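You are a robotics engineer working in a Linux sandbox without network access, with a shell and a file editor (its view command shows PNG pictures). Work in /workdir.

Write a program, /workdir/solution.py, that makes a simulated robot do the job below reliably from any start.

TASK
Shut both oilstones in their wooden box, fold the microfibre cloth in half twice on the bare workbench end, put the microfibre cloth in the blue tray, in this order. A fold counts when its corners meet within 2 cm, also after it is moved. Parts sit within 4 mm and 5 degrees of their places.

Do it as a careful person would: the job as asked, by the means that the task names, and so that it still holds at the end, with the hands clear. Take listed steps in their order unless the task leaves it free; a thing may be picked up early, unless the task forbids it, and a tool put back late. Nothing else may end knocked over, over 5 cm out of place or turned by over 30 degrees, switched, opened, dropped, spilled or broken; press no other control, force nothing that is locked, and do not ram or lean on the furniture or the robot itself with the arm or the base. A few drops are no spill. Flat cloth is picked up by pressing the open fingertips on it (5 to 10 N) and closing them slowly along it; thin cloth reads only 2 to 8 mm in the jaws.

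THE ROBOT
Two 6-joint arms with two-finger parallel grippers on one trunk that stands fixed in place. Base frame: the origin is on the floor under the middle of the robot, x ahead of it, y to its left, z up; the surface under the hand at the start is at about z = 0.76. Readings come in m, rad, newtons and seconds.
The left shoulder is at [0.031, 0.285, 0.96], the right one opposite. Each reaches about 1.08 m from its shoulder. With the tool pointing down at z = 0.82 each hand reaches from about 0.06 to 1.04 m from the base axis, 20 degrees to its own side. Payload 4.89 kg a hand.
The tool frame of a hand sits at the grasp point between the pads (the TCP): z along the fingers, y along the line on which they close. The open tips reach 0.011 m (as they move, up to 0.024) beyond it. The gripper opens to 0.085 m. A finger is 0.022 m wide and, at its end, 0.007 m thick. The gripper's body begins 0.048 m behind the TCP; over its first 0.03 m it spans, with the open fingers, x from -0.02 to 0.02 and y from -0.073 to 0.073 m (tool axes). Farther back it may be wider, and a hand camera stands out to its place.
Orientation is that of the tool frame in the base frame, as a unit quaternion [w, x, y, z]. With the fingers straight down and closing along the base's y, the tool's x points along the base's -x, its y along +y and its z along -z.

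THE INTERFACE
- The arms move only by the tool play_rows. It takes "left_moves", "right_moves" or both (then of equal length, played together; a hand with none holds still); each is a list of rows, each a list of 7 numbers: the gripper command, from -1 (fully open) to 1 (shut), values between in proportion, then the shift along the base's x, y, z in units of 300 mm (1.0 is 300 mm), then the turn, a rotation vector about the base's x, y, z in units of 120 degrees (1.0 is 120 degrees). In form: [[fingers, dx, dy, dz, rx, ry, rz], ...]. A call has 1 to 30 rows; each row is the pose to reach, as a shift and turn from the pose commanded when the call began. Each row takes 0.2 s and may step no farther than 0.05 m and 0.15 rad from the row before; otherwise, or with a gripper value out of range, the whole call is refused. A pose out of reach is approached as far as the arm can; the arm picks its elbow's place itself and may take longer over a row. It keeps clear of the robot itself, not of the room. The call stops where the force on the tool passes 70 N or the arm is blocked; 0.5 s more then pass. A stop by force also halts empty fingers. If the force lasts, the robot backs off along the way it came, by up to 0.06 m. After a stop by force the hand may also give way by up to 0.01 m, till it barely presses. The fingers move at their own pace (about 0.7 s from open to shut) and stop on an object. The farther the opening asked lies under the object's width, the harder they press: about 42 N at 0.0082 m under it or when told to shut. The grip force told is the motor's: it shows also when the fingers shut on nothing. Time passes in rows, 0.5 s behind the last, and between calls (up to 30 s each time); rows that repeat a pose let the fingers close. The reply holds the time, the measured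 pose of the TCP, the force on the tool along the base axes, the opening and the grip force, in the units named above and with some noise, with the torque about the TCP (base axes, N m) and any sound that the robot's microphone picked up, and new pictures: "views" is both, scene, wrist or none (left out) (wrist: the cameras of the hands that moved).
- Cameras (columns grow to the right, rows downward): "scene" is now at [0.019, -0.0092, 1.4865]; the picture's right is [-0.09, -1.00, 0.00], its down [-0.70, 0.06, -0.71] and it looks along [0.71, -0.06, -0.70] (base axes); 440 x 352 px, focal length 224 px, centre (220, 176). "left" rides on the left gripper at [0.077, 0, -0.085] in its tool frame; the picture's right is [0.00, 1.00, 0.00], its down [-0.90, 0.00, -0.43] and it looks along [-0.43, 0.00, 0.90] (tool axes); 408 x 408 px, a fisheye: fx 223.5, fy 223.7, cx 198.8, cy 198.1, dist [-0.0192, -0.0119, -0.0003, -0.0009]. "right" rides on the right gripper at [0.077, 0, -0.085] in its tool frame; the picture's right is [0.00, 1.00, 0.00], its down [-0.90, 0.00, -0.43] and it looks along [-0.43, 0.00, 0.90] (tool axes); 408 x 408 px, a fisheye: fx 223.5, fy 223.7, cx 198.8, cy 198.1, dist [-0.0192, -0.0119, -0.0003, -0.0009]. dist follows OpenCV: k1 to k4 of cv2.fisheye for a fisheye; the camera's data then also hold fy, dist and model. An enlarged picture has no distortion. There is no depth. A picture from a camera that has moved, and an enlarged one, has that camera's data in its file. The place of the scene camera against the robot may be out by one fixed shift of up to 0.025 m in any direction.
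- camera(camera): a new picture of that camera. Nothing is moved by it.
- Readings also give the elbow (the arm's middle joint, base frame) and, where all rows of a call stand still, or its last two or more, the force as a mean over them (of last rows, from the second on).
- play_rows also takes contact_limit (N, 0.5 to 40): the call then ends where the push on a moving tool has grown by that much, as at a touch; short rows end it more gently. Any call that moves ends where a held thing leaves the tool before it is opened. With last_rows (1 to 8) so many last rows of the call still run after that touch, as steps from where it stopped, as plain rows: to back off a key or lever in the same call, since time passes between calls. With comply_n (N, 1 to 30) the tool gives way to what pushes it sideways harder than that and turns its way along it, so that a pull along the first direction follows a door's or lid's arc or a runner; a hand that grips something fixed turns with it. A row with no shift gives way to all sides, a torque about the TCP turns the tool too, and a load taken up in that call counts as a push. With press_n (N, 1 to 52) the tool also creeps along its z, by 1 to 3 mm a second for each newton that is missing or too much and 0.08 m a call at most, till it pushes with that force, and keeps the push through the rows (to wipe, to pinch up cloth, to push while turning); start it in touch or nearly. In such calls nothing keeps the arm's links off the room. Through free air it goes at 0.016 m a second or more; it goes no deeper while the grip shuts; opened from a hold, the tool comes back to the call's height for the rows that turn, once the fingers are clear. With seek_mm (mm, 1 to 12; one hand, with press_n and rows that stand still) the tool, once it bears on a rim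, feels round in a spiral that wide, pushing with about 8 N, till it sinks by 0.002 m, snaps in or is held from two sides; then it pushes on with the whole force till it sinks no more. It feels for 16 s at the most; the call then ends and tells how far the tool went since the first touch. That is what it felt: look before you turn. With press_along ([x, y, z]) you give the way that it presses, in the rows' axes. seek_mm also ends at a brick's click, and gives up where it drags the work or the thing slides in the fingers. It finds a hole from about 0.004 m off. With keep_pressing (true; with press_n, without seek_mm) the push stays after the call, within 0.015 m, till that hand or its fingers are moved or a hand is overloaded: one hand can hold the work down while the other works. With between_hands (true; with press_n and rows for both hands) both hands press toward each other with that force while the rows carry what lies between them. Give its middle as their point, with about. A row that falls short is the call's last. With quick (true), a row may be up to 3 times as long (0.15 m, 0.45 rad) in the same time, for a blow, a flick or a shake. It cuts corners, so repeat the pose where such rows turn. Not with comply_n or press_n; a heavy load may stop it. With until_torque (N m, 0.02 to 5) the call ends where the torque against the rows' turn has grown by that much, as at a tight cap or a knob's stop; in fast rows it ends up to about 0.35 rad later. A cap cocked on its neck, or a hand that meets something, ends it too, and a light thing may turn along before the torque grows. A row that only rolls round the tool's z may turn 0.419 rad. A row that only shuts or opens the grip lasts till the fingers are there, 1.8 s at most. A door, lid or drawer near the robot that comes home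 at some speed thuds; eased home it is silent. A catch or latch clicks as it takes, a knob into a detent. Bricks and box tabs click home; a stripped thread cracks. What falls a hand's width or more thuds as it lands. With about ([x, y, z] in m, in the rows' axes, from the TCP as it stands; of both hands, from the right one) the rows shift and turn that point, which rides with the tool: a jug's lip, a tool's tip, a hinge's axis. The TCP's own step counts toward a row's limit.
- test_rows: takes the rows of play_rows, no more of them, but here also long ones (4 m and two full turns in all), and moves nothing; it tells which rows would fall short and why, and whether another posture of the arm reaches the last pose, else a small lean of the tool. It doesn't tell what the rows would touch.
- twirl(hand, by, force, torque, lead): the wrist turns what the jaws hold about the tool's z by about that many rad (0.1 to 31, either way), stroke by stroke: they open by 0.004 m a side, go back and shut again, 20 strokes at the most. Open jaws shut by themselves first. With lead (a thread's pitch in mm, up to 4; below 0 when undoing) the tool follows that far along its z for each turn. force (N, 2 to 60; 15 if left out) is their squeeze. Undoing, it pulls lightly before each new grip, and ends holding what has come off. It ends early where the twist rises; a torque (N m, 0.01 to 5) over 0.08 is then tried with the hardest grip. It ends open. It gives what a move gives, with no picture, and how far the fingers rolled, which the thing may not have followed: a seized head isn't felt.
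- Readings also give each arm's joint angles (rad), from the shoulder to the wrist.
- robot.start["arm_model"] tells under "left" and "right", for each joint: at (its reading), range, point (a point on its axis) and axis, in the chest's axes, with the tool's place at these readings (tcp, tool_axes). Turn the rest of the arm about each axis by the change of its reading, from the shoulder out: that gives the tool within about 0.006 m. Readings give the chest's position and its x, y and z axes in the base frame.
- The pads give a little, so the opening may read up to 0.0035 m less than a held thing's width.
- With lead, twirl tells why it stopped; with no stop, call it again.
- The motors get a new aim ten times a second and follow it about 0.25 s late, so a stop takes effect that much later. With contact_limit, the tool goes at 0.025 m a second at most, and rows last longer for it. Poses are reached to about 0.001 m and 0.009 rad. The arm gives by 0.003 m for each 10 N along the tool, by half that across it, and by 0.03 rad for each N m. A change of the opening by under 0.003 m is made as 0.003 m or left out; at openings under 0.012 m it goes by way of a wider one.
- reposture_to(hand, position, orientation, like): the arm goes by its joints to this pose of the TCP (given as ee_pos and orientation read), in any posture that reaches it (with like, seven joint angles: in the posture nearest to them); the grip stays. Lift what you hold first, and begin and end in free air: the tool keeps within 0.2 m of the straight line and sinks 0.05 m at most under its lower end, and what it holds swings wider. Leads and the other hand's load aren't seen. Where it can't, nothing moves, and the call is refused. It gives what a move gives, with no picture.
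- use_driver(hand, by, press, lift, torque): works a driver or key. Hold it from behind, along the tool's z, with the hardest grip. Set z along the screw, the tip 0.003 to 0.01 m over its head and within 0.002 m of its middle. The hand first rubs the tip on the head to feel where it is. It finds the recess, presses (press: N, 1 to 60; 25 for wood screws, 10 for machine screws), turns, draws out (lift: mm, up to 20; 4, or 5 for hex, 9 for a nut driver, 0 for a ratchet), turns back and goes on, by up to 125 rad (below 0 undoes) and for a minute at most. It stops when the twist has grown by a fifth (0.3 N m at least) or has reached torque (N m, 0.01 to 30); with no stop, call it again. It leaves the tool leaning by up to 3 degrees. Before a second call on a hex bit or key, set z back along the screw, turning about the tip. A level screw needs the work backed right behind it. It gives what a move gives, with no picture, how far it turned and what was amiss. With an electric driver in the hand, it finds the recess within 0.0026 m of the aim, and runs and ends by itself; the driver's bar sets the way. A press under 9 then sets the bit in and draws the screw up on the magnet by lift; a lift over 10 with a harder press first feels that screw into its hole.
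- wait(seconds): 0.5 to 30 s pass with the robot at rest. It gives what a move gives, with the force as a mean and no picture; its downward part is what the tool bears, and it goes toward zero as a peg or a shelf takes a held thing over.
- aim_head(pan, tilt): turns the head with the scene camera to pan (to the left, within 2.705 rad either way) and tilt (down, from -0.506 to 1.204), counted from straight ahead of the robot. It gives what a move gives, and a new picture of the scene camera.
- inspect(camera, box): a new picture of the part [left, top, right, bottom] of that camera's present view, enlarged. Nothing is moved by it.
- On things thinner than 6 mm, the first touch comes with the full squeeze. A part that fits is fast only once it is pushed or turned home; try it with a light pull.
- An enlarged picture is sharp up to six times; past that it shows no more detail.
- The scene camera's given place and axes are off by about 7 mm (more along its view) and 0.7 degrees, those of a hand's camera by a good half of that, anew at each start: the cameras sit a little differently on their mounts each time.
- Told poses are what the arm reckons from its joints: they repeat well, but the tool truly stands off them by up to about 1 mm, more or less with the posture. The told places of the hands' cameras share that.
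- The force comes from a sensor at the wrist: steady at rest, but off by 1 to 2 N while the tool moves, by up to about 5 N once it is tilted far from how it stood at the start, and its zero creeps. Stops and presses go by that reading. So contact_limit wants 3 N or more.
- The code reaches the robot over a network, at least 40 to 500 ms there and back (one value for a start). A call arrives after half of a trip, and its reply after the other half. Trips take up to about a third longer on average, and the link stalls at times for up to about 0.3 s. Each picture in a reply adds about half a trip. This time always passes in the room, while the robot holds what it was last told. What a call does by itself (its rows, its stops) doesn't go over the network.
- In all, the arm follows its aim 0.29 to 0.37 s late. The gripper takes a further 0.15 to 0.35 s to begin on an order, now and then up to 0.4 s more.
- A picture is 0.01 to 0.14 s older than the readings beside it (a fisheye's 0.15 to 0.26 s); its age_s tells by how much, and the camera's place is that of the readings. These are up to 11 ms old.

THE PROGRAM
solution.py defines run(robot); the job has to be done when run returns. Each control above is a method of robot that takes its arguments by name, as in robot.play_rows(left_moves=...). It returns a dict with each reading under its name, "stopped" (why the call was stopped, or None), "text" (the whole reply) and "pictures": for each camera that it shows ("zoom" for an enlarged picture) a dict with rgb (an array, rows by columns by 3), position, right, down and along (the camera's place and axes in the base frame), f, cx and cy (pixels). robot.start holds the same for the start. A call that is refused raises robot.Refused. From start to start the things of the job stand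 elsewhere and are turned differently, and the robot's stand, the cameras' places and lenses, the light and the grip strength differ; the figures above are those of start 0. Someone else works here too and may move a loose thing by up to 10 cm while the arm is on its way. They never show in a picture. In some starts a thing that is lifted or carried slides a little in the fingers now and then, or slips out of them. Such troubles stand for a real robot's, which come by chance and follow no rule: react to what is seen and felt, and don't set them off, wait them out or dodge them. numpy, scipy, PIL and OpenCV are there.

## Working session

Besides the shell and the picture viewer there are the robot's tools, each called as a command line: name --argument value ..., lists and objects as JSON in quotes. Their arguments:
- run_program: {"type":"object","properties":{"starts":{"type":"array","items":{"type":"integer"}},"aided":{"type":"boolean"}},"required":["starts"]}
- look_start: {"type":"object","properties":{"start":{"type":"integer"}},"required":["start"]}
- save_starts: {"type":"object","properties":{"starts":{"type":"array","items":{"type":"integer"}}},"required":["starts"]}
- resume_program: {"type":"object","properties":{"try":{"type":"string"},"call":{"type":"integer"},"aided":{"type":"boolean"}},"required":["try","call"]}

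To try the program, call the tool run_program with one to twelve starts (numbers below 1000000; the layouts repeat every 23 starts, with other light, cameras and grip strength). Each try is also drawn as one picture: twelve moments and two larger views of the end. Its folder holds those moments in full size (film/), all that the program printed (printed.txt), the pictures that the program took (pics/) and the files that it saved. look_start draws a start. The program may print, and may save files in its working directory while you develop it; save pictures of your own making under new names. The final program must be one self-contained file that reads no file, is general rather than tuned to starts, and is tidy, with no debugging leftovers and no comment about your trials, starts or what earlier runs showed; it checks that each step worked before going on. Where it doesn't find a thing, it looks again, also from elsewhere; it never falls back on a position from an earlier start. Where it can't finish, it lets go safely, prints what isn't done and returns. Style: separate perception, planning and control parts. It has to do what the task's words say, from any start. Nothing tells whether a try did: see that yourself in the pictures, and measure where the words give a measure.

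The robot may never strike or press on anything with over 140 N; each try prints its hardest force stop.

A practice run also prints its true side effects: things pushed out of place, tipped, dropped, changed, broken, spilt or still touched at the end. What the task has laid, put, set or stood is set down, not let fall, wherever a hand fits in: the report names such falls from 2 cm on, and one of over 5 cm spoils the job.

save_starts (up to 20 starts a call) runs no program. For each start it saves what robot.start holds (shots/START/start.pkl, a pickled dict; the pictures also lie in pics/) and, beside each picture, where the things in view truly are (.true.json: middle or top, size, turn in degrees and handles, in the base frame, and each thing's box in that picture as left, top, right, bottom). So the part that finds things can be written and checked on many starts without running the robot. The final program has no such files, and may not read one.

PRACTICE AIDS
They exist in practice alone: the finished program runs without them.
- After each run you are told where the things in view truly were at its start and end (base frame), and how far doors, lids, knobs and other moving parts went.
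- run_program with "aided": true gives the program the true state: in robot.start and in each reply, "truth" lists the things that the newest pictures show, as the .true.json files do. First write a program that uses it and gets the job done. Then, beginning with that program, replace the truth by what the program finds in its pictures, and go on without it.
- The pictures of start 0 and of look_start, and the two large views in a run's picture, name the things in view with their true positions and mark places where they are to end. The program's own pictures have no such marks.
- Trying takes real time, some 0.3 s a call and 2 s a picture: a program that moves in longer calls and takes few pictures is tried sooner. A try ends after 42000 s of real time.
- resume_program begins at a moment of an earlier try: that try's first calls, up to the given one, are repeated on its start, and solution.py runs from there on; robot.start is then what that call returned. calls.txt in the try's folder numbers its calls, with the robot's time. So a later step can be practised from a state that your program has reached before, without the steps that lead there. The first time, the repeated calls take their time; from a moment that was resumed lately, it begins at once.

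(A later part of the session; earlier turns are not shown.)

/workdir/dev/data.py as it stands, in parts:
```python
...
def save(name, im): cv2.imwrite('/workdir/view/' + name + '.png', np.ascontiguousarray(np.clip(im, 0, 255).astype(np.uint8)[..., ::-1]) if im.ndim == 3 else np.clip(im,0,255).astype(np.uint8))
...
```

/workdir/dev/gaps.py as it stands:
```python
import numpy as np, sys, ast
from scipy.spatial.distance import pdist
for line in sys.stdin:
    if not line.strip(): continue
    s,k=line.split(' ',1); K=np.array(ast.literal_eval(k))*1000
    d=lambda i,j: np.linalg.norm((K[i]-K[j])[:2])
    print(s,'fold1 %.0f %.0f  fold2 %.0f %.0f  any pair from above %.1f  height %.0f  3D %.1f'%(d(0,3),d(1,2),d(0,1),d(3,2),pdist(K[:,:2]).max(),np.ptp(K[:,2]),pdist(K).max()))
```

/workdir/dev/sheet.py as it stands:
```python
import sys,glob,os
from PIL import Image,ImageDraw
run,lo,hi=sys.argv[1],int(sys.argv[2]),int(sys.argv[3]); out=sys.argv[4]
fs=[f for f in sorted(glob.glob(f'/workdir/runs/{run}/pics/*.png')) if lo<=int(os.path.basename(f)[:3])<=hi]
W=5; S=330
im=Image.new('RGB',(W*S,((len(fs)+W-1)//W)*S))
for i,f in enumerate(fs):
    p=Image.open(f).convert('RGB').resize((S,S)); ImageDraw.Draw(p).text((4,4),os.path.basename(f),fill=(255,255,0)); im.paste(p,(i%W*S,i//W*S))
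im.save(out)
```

```bash
cd /workdir && md5sum solution.py dev/final_v5.py && python dev/gaps.py <<'EOF'
23036 [[0.712, -0.231, 0.774], [0.713, -0.229, 0.779], [0.716, -0.236, 0.787], [0.71, -0.238, 0.768]]
23037 [[0.836, -0.287, 0.774], [0.834, -0.288, 0.78], [0.841, -0.285, 0.787], [0.84, -0.291, 0.768]]
23038 [[0.733, -0.239, 0.775], [0.729, -0.239, 0.78], [0.732, -0.248, 0.788], [0.731, -0.244, 0.768]]
23039 [[0.837, -0.333, 0.774], [0.834, -0.332, 0.78], [0.841, -0.333, 0.788], [0.843, -0.335, 0.768]]
23040 [[0.776, -0.239, 0.773], [0.777, -0.235, 0.779], [0.779, -0.243, 0.788], [0.774, -0.243, 0.767]]
23041 [[0.707, -0.231, 0.776], [0.706, -0.229, 0.781], [0.706, -0.237, 0.788], [0.702, -0.238, 0.767]]
23042 [[0.768, -0.292, 0.774], [0.769, -0.289, 0.781], [0.771, -0.298, 0.788], [0.765, -0.297, 0.767]]
23043 [[0.722, -0.323, 0.777], [0.718, -0.324, 0.782], [0.719, -0.33, 0.788], [0.723, -0.329, 0.768]]
23044 [[0.801, -0.214, 0.773], [0.802, -0.211, 0.779], [0.803, -0.218, 0.788], [0.801, -0.222, 0.768]]
23045 [[0.78, -0.248, 0.774], [0.773, -0.246, 0.779], [0.777, -0.253, 0.786], [0.783, -0.251, 0.769]]
23046 [[0.768, -0.235, 0.774], [0.768, -0.237, 0.78], [0.765, -0.244, 0.788], [0.766, -0.241, 0.768]]
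23047 [[0.735, -0.296, 0.774], [0.735, -0.299, 0.78], [0.736, -0.305, 0.788], [0.733, -0.3, 0.768]]
EOF
for s in 23037 23036 23038 23039 23040 23042 23044 23047; do echo $s $(ls runs/059_start$s/pics | grep png | grep -v ^000 | sed 's/.png//; s/_right/r/; s/_left/l/; s/_scene/s/' | tr '\n' ' '); done
cat > dev/packsheet.py <<'EOF'
import sys,glob,os
from PIL import Image,ImageDraw
W,S=9,190; rows=[]
for run in sys.argv[2:]:
    fs=[f for f in sorted(glob.glob(f'/workdir/runs/{run}/pics/*.png')) if '/000_' not in f and 'scene' not in f]
    fs=fs[6:[i for i,f in enumerate(fs) if 'left' in f][0]]
    rows+=[[(run[-5:],f) for f in fs[i:i+W]] for i in range(0,len(fs),W)]
im=Image.new('RGB',(W*S,len(rows)*S))
for j,row in enumerate(rows):
    for i,(s,f) in enumerate(row):
        p=Image.open(f).convert('RGB').crop((40,0,368,328)).resize((S,S)); ImageDraw.Draw(p).text((3,3),s+' '+os.path.basename(f)[:3],fill=(255,255,0)); im.paste(p,(i*S,j*S))
im.save(sys.argv[1])
EOF
python dev/packsheet.py view/a.png 059_start23036 059_start23038 059_start23039; python dev/packsheet.py view/b.png 059_start23040 059_start23042 059_start23044 059_start23047
```

```text
4ae279a61002cd8f7f091878201cb8eb  solution.py
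4ae279a61002cd8f7f091878201cb8eb  dev/final_v5.py
23036 fold1 7 8  fold2 2 6  any pair from above 9.5  height 19  3D 20.0
23037 fold1 6 8  fold2 2 6  any pair from above 7.6  height 19  3D 19.9
23038 fold1 5 9  fold2 4 4  any pair from above 9.5  height 20  3D 20.4
23039 fold1 6 7  fold2 3 3  any pair from above 9.5  height 20  3D 20.2
23040 fold1 4 8  fold2 4 5  any pair from above 8.5  height 21  3D 21.6
23041 fold1 9 8  fold2 2 4  any pair from above 9.8  height 21  3D 21.4
23042 fold1 6 9  fold2 3 6  any pair from above 9.2  height 21  3D 21.9
23043 fold1 6 6  fold2 4 4  any pair from above 7.6  height 20  3D 20.4
23044 fold1 8 7  fold2 3 4  any pair from above 11.0  height 20  3D 20.5
23045 fold1 4 8  fold2 7 6  any pair from above 11.2  height 17  3D 18.1
23046 fold1 6 8  fold2 2 3  any pair from above 9.5  height 20  3D 20.2
23047 fold1 4 6  fold2 3 6  any pair from above 9.1  height 20  3D 20.8
23037 001s 005r 007r 010r 012r 015r 017r 020r 022r 030r 039r 042r 044r 052r 061r 064r 066r 074r 083r 087l 090l 092l 095l 097l 100l 101r 105l 106r 111l 112r 120l 122l 126l 130l 137l 140r 142r 145r 149r 158r 160r
23036 001s 005r 007r 010r 012r 015r 017r 020r 022r 030r 039r 042r 044r 052r 062r 064r 067r 078r 081r 083r 091r 099r 103l 105l 108l 110l 113l 115l 116r 121l 122r 127l 128r 135l 138l 141l 145l 152l 155r 158r 160r 164r 173r 175r
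23038 001s 005r 007r 010r 012r 015r 017r 020r 022r 030r 039r 041r 044r 053r 056r 066r 069r 076r 085r 088r 090r 098r 106r 110l 112l 115l 117l 120l 122l 123r 128l 129r 134l 135r 142l 144l 148l 151l 158l 162r 164r 166r 171r 179r 181r
23039 001s 005r 007r 010r 012r 015r 017r 020r 022r 030r 032r 040r 049r 052r 054r 063r 079r 090r 092r 095r 102r 111r 114l 117l 119l 121l 124l 126l 127r 132l 133r 138l 139r 146l 149l 152l 156l 163l 166r 168r 171r 175r 183r 185r
23040 001s 005r 008r 011r 013r 016r 019r 022r 025r 027r 040r 042r 045r 052r 060r 069r 072r 074r 082r 091r 094r 096r 099r 101r 103r 106r 113r 121r 125l 127l 129l 132l 134l 137l 138r 142l 143r 148l 149r 156l 158l 162l 166l 172l 176r 178r 180r 185r 193r 195r
23042 001s 005r 007r 010r 012r 015r 017r 020r 022r 025r 033r 042r 044r 047r 049r 057r 069r 071r 074r 076r 084r 093r 097l 099l 101l 104l 106l 109l 110r 114l 115r 120l 121r 129l 131l 134l 138l 145l 148r 151r 153r 157r 166r 168r 170r
23044 001s 005r 007r 010r 012r 015r 017r 020r 023r 031r 043r 045r 048r 050r 053r 061r 073r 075r 078r 085r 094r 098l 100l 102l 105l 107l 110l 111r 115l 116r 121l 122r 130l 132l 135l 139l 146l 149r 152r 154r 158r 167r 169r
23047 001s 005r 007r 010r 012r 015r 017r 020r 022r 024r 027r 034r 043r 046r 048r 056r 070r 072r 075r 082r 091r 095l 098l 100l 102l 105l 107l 108r 113l 114r 119l 120r 127l 130l 133l 137l 144l 148r 150r 152r 157r 165r 167r
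```

View /workdir/view/a.png

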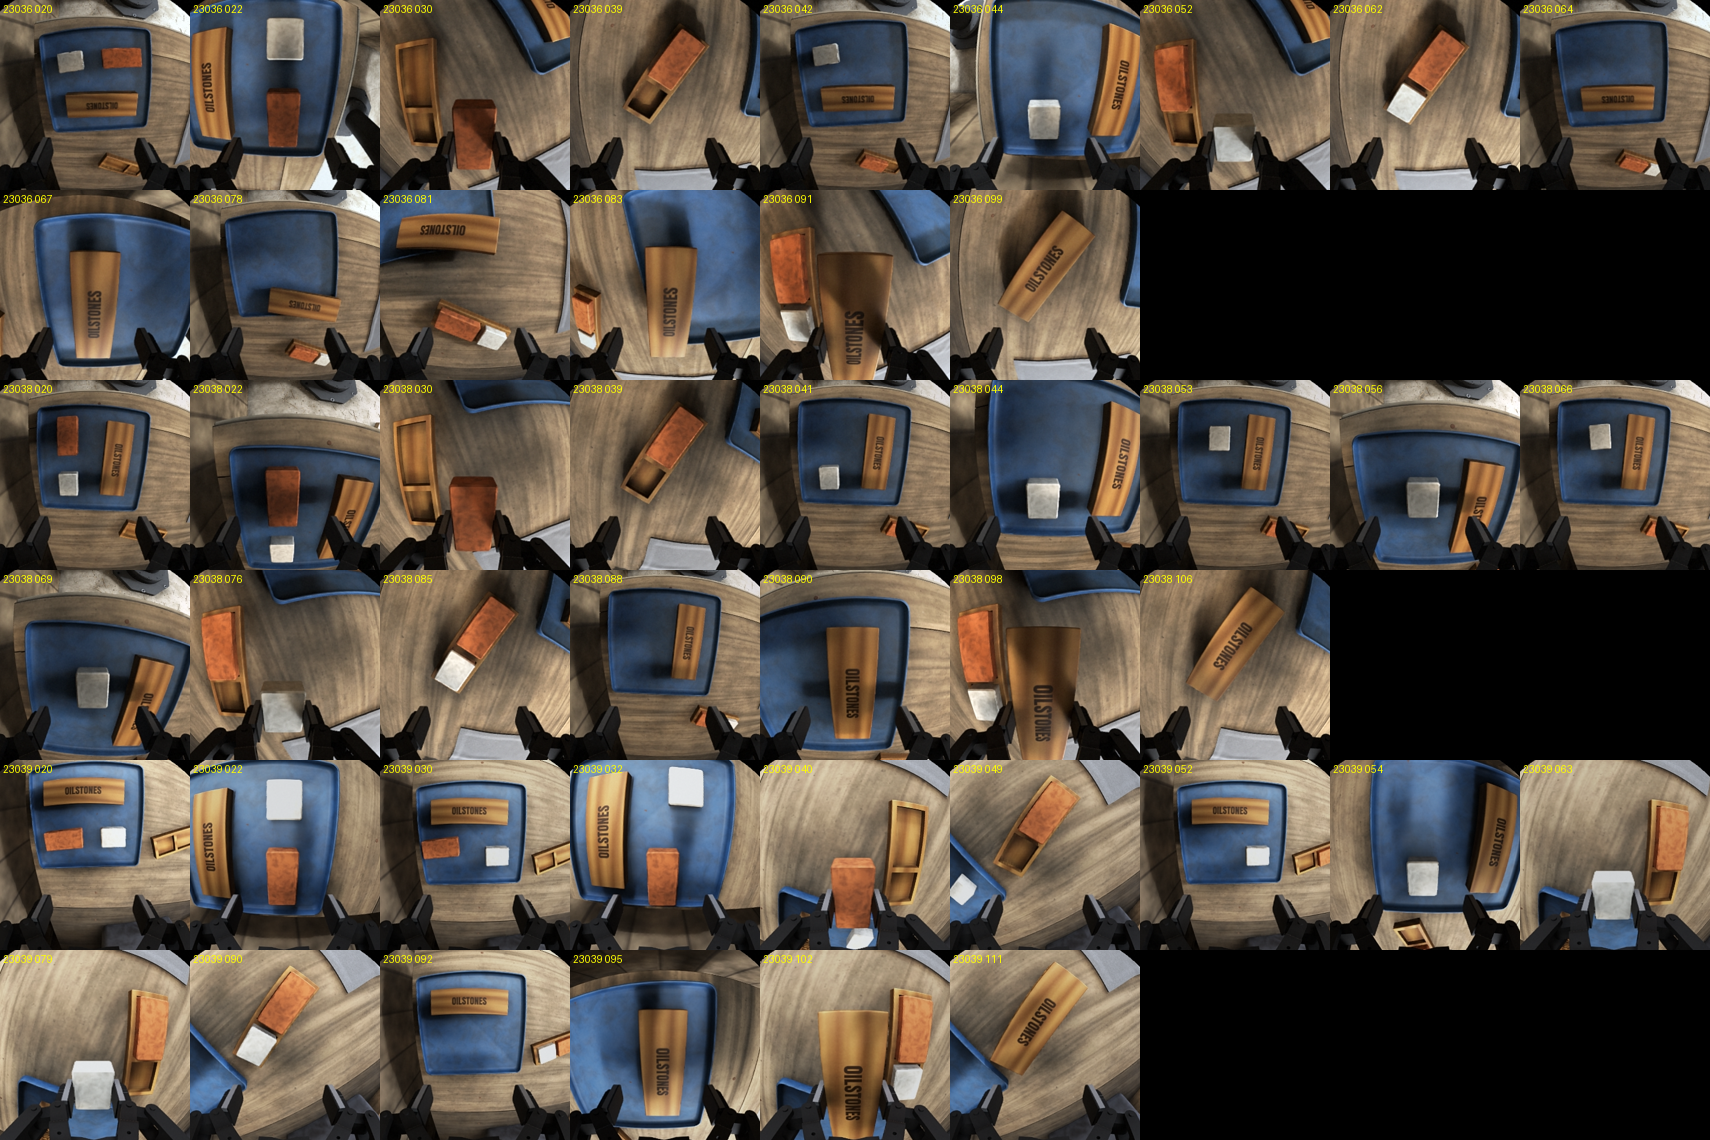

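View /workdir/view/b.png

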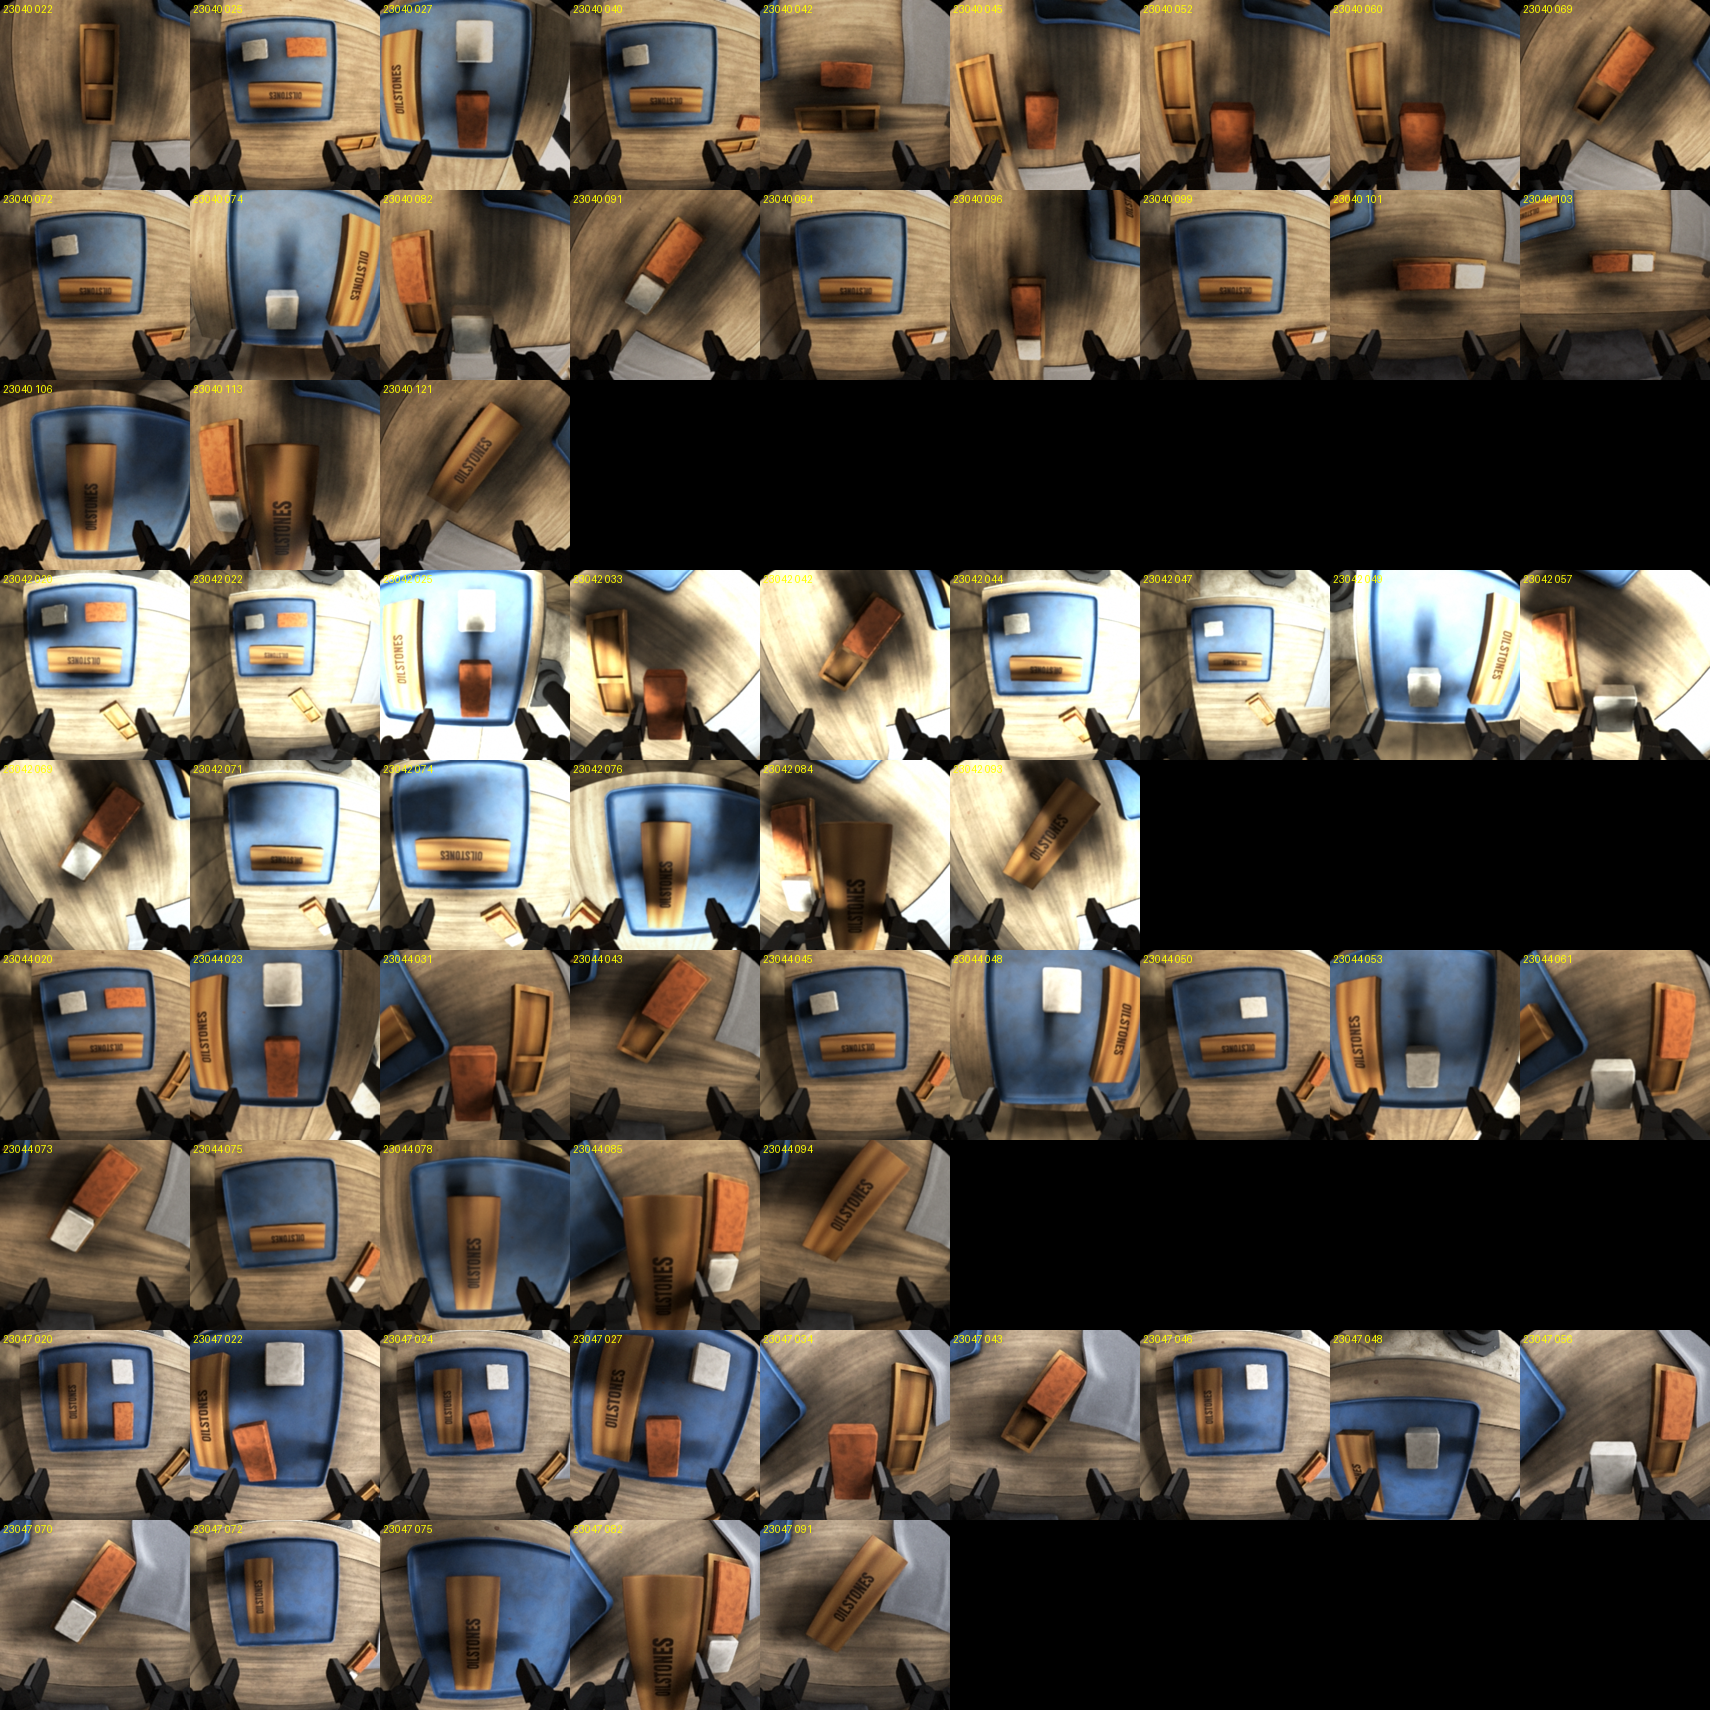

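```bash
cd /workdir && for s in 23038 23039 23040 23042; do echo == $s; sed -n 15,100p runs/059_start$s/calls.txt | awk '{printf "%s ", ($4=="camera"?"C"$1:".")} END {print ""}'; done; python dev/sheet.py 059_start23042 145 170 view/c.png
```

```text
== 23038
. C16 . C18 . . . . . C24 . . . . . . C31 . C33 . C35 . . . . . . C42 . C44 . . . . . . . C52 . C54 . . . . . C60 . . . . . . C67 . C69 . C71 . . . . . C77 . . . . . . C84 . . C87 . C89 . C91 . C93 . C95 . C97 C98 . . 
== 23039
. C16 . C18 . . . . . C24 . C26 . . . . . C32 . . . . . . C39 . C41 . C43 . . . . . C49 . . . . . . . . . . . . C62 . . . . . . . . C71 . C73 . C75 . . . . . C81 . . . . . . C88 . . C91 . C93 . C95 . C97 . C99 . 
== 23040
C15 . C17 . C19 . C21 . . . . . . . . C30 . C32 . C34 . . . . . C40 . . . . . C46 . . . . . . C53 . C55 . C57 . . . . . C63 . . . . . . C70 . C72 . C74 . C76 . C78 . C80 . C82 . . . . . C88 . . . . . . C95 . . C98 . C100 
== 23042
. C16 . C18 . C20 . . . . . C26 . . . . . . C33 . C35 . C37 . C39 . . . . . C45 . . . . . . . . C54 . C56 . C58 . C60 . . . . . C66 . . . . . . C73 . . C76 . C78 . C80 . C82 . C84 . C86 C87 . . . C91 C92 . . . C96 C97 . . . 
```

```bash
cd /workdir && md5sum solution.py dev/final_v5.py && wc solution.py && ls && ls dev src && ls -d runs/* 2>/dev/null | tail -5
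```

```text
4ae279a61002cd8f7f091878201cb8eb  solution.py
4ae279a61002cd8f7f091878201cb8eb  dev/final_v5.py
 1364  8473 68670 solution.py
dev
pics
runs
shots
solution.py
src
src_backup_033
src_backup_044
start0
view
dev:
base.py
bias.py
box.py
c1.py
cam.py
cases.py
clothset.pkl
clothset.py
data.py
devlog.py
e1.py
e2.py
e3.py
e4.py
e5.py
e6.py
e7.py
e8.py
edge.pkl
final.py
final_v1.py
final_v2.py
final_v3.py
final_v4.py
final_v5.py
folds.py
full.py
gaps.py
last.sh
lay.py
lib.py
lint.py
mkres.py
mkres2.py
mkres3.py
mont.py
mounts.pkl
mv.py
none.py
o1.py
o2.py
o3.py
packsheet.py
pat.py
rep.sh
res1.py
sh.py
sheet.py
short.sh
sum.sh
t2.py
t3.py
t4.py
t5.py
t_bias.py
t_cal.py
t_cl0.py
t_cl1.py
t_cl2.py
t_cl3.py
t_cl4.py
t_edge.py
t_es.py
t_es2.py
t_es3.py
t_es4.py
t_es5.py
t_f1.py
t_f2.py
t_find.py
t_fit.py
t_gap.py
t_gap2.py
t_hand.py
t_held.py
t_land.py
t_land2.py
t_off.py
t_ov.py
t_ov2.py
t_pol.py
t_scene.py
t_set.py
t_show.py
t_touch.py
t_tow.py
t_tow2.py
t_tray.py
table.py
unaided.py
v0.py
v1.py
v2.py
v3.py
v4.py
v5.py
v6.py
v7.py

src:
a_head.py
b_view.py
c_calib.py
d1_parts.py
d2_cloth.py
e1_plan.py
e2_plan_cloth.py
f_control.py
g_job.py
h_cloth.py
runs/059_start23043
runs/059_start23044
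runs/059_start23045
runs/059_start23046
runs/059_start23047
```

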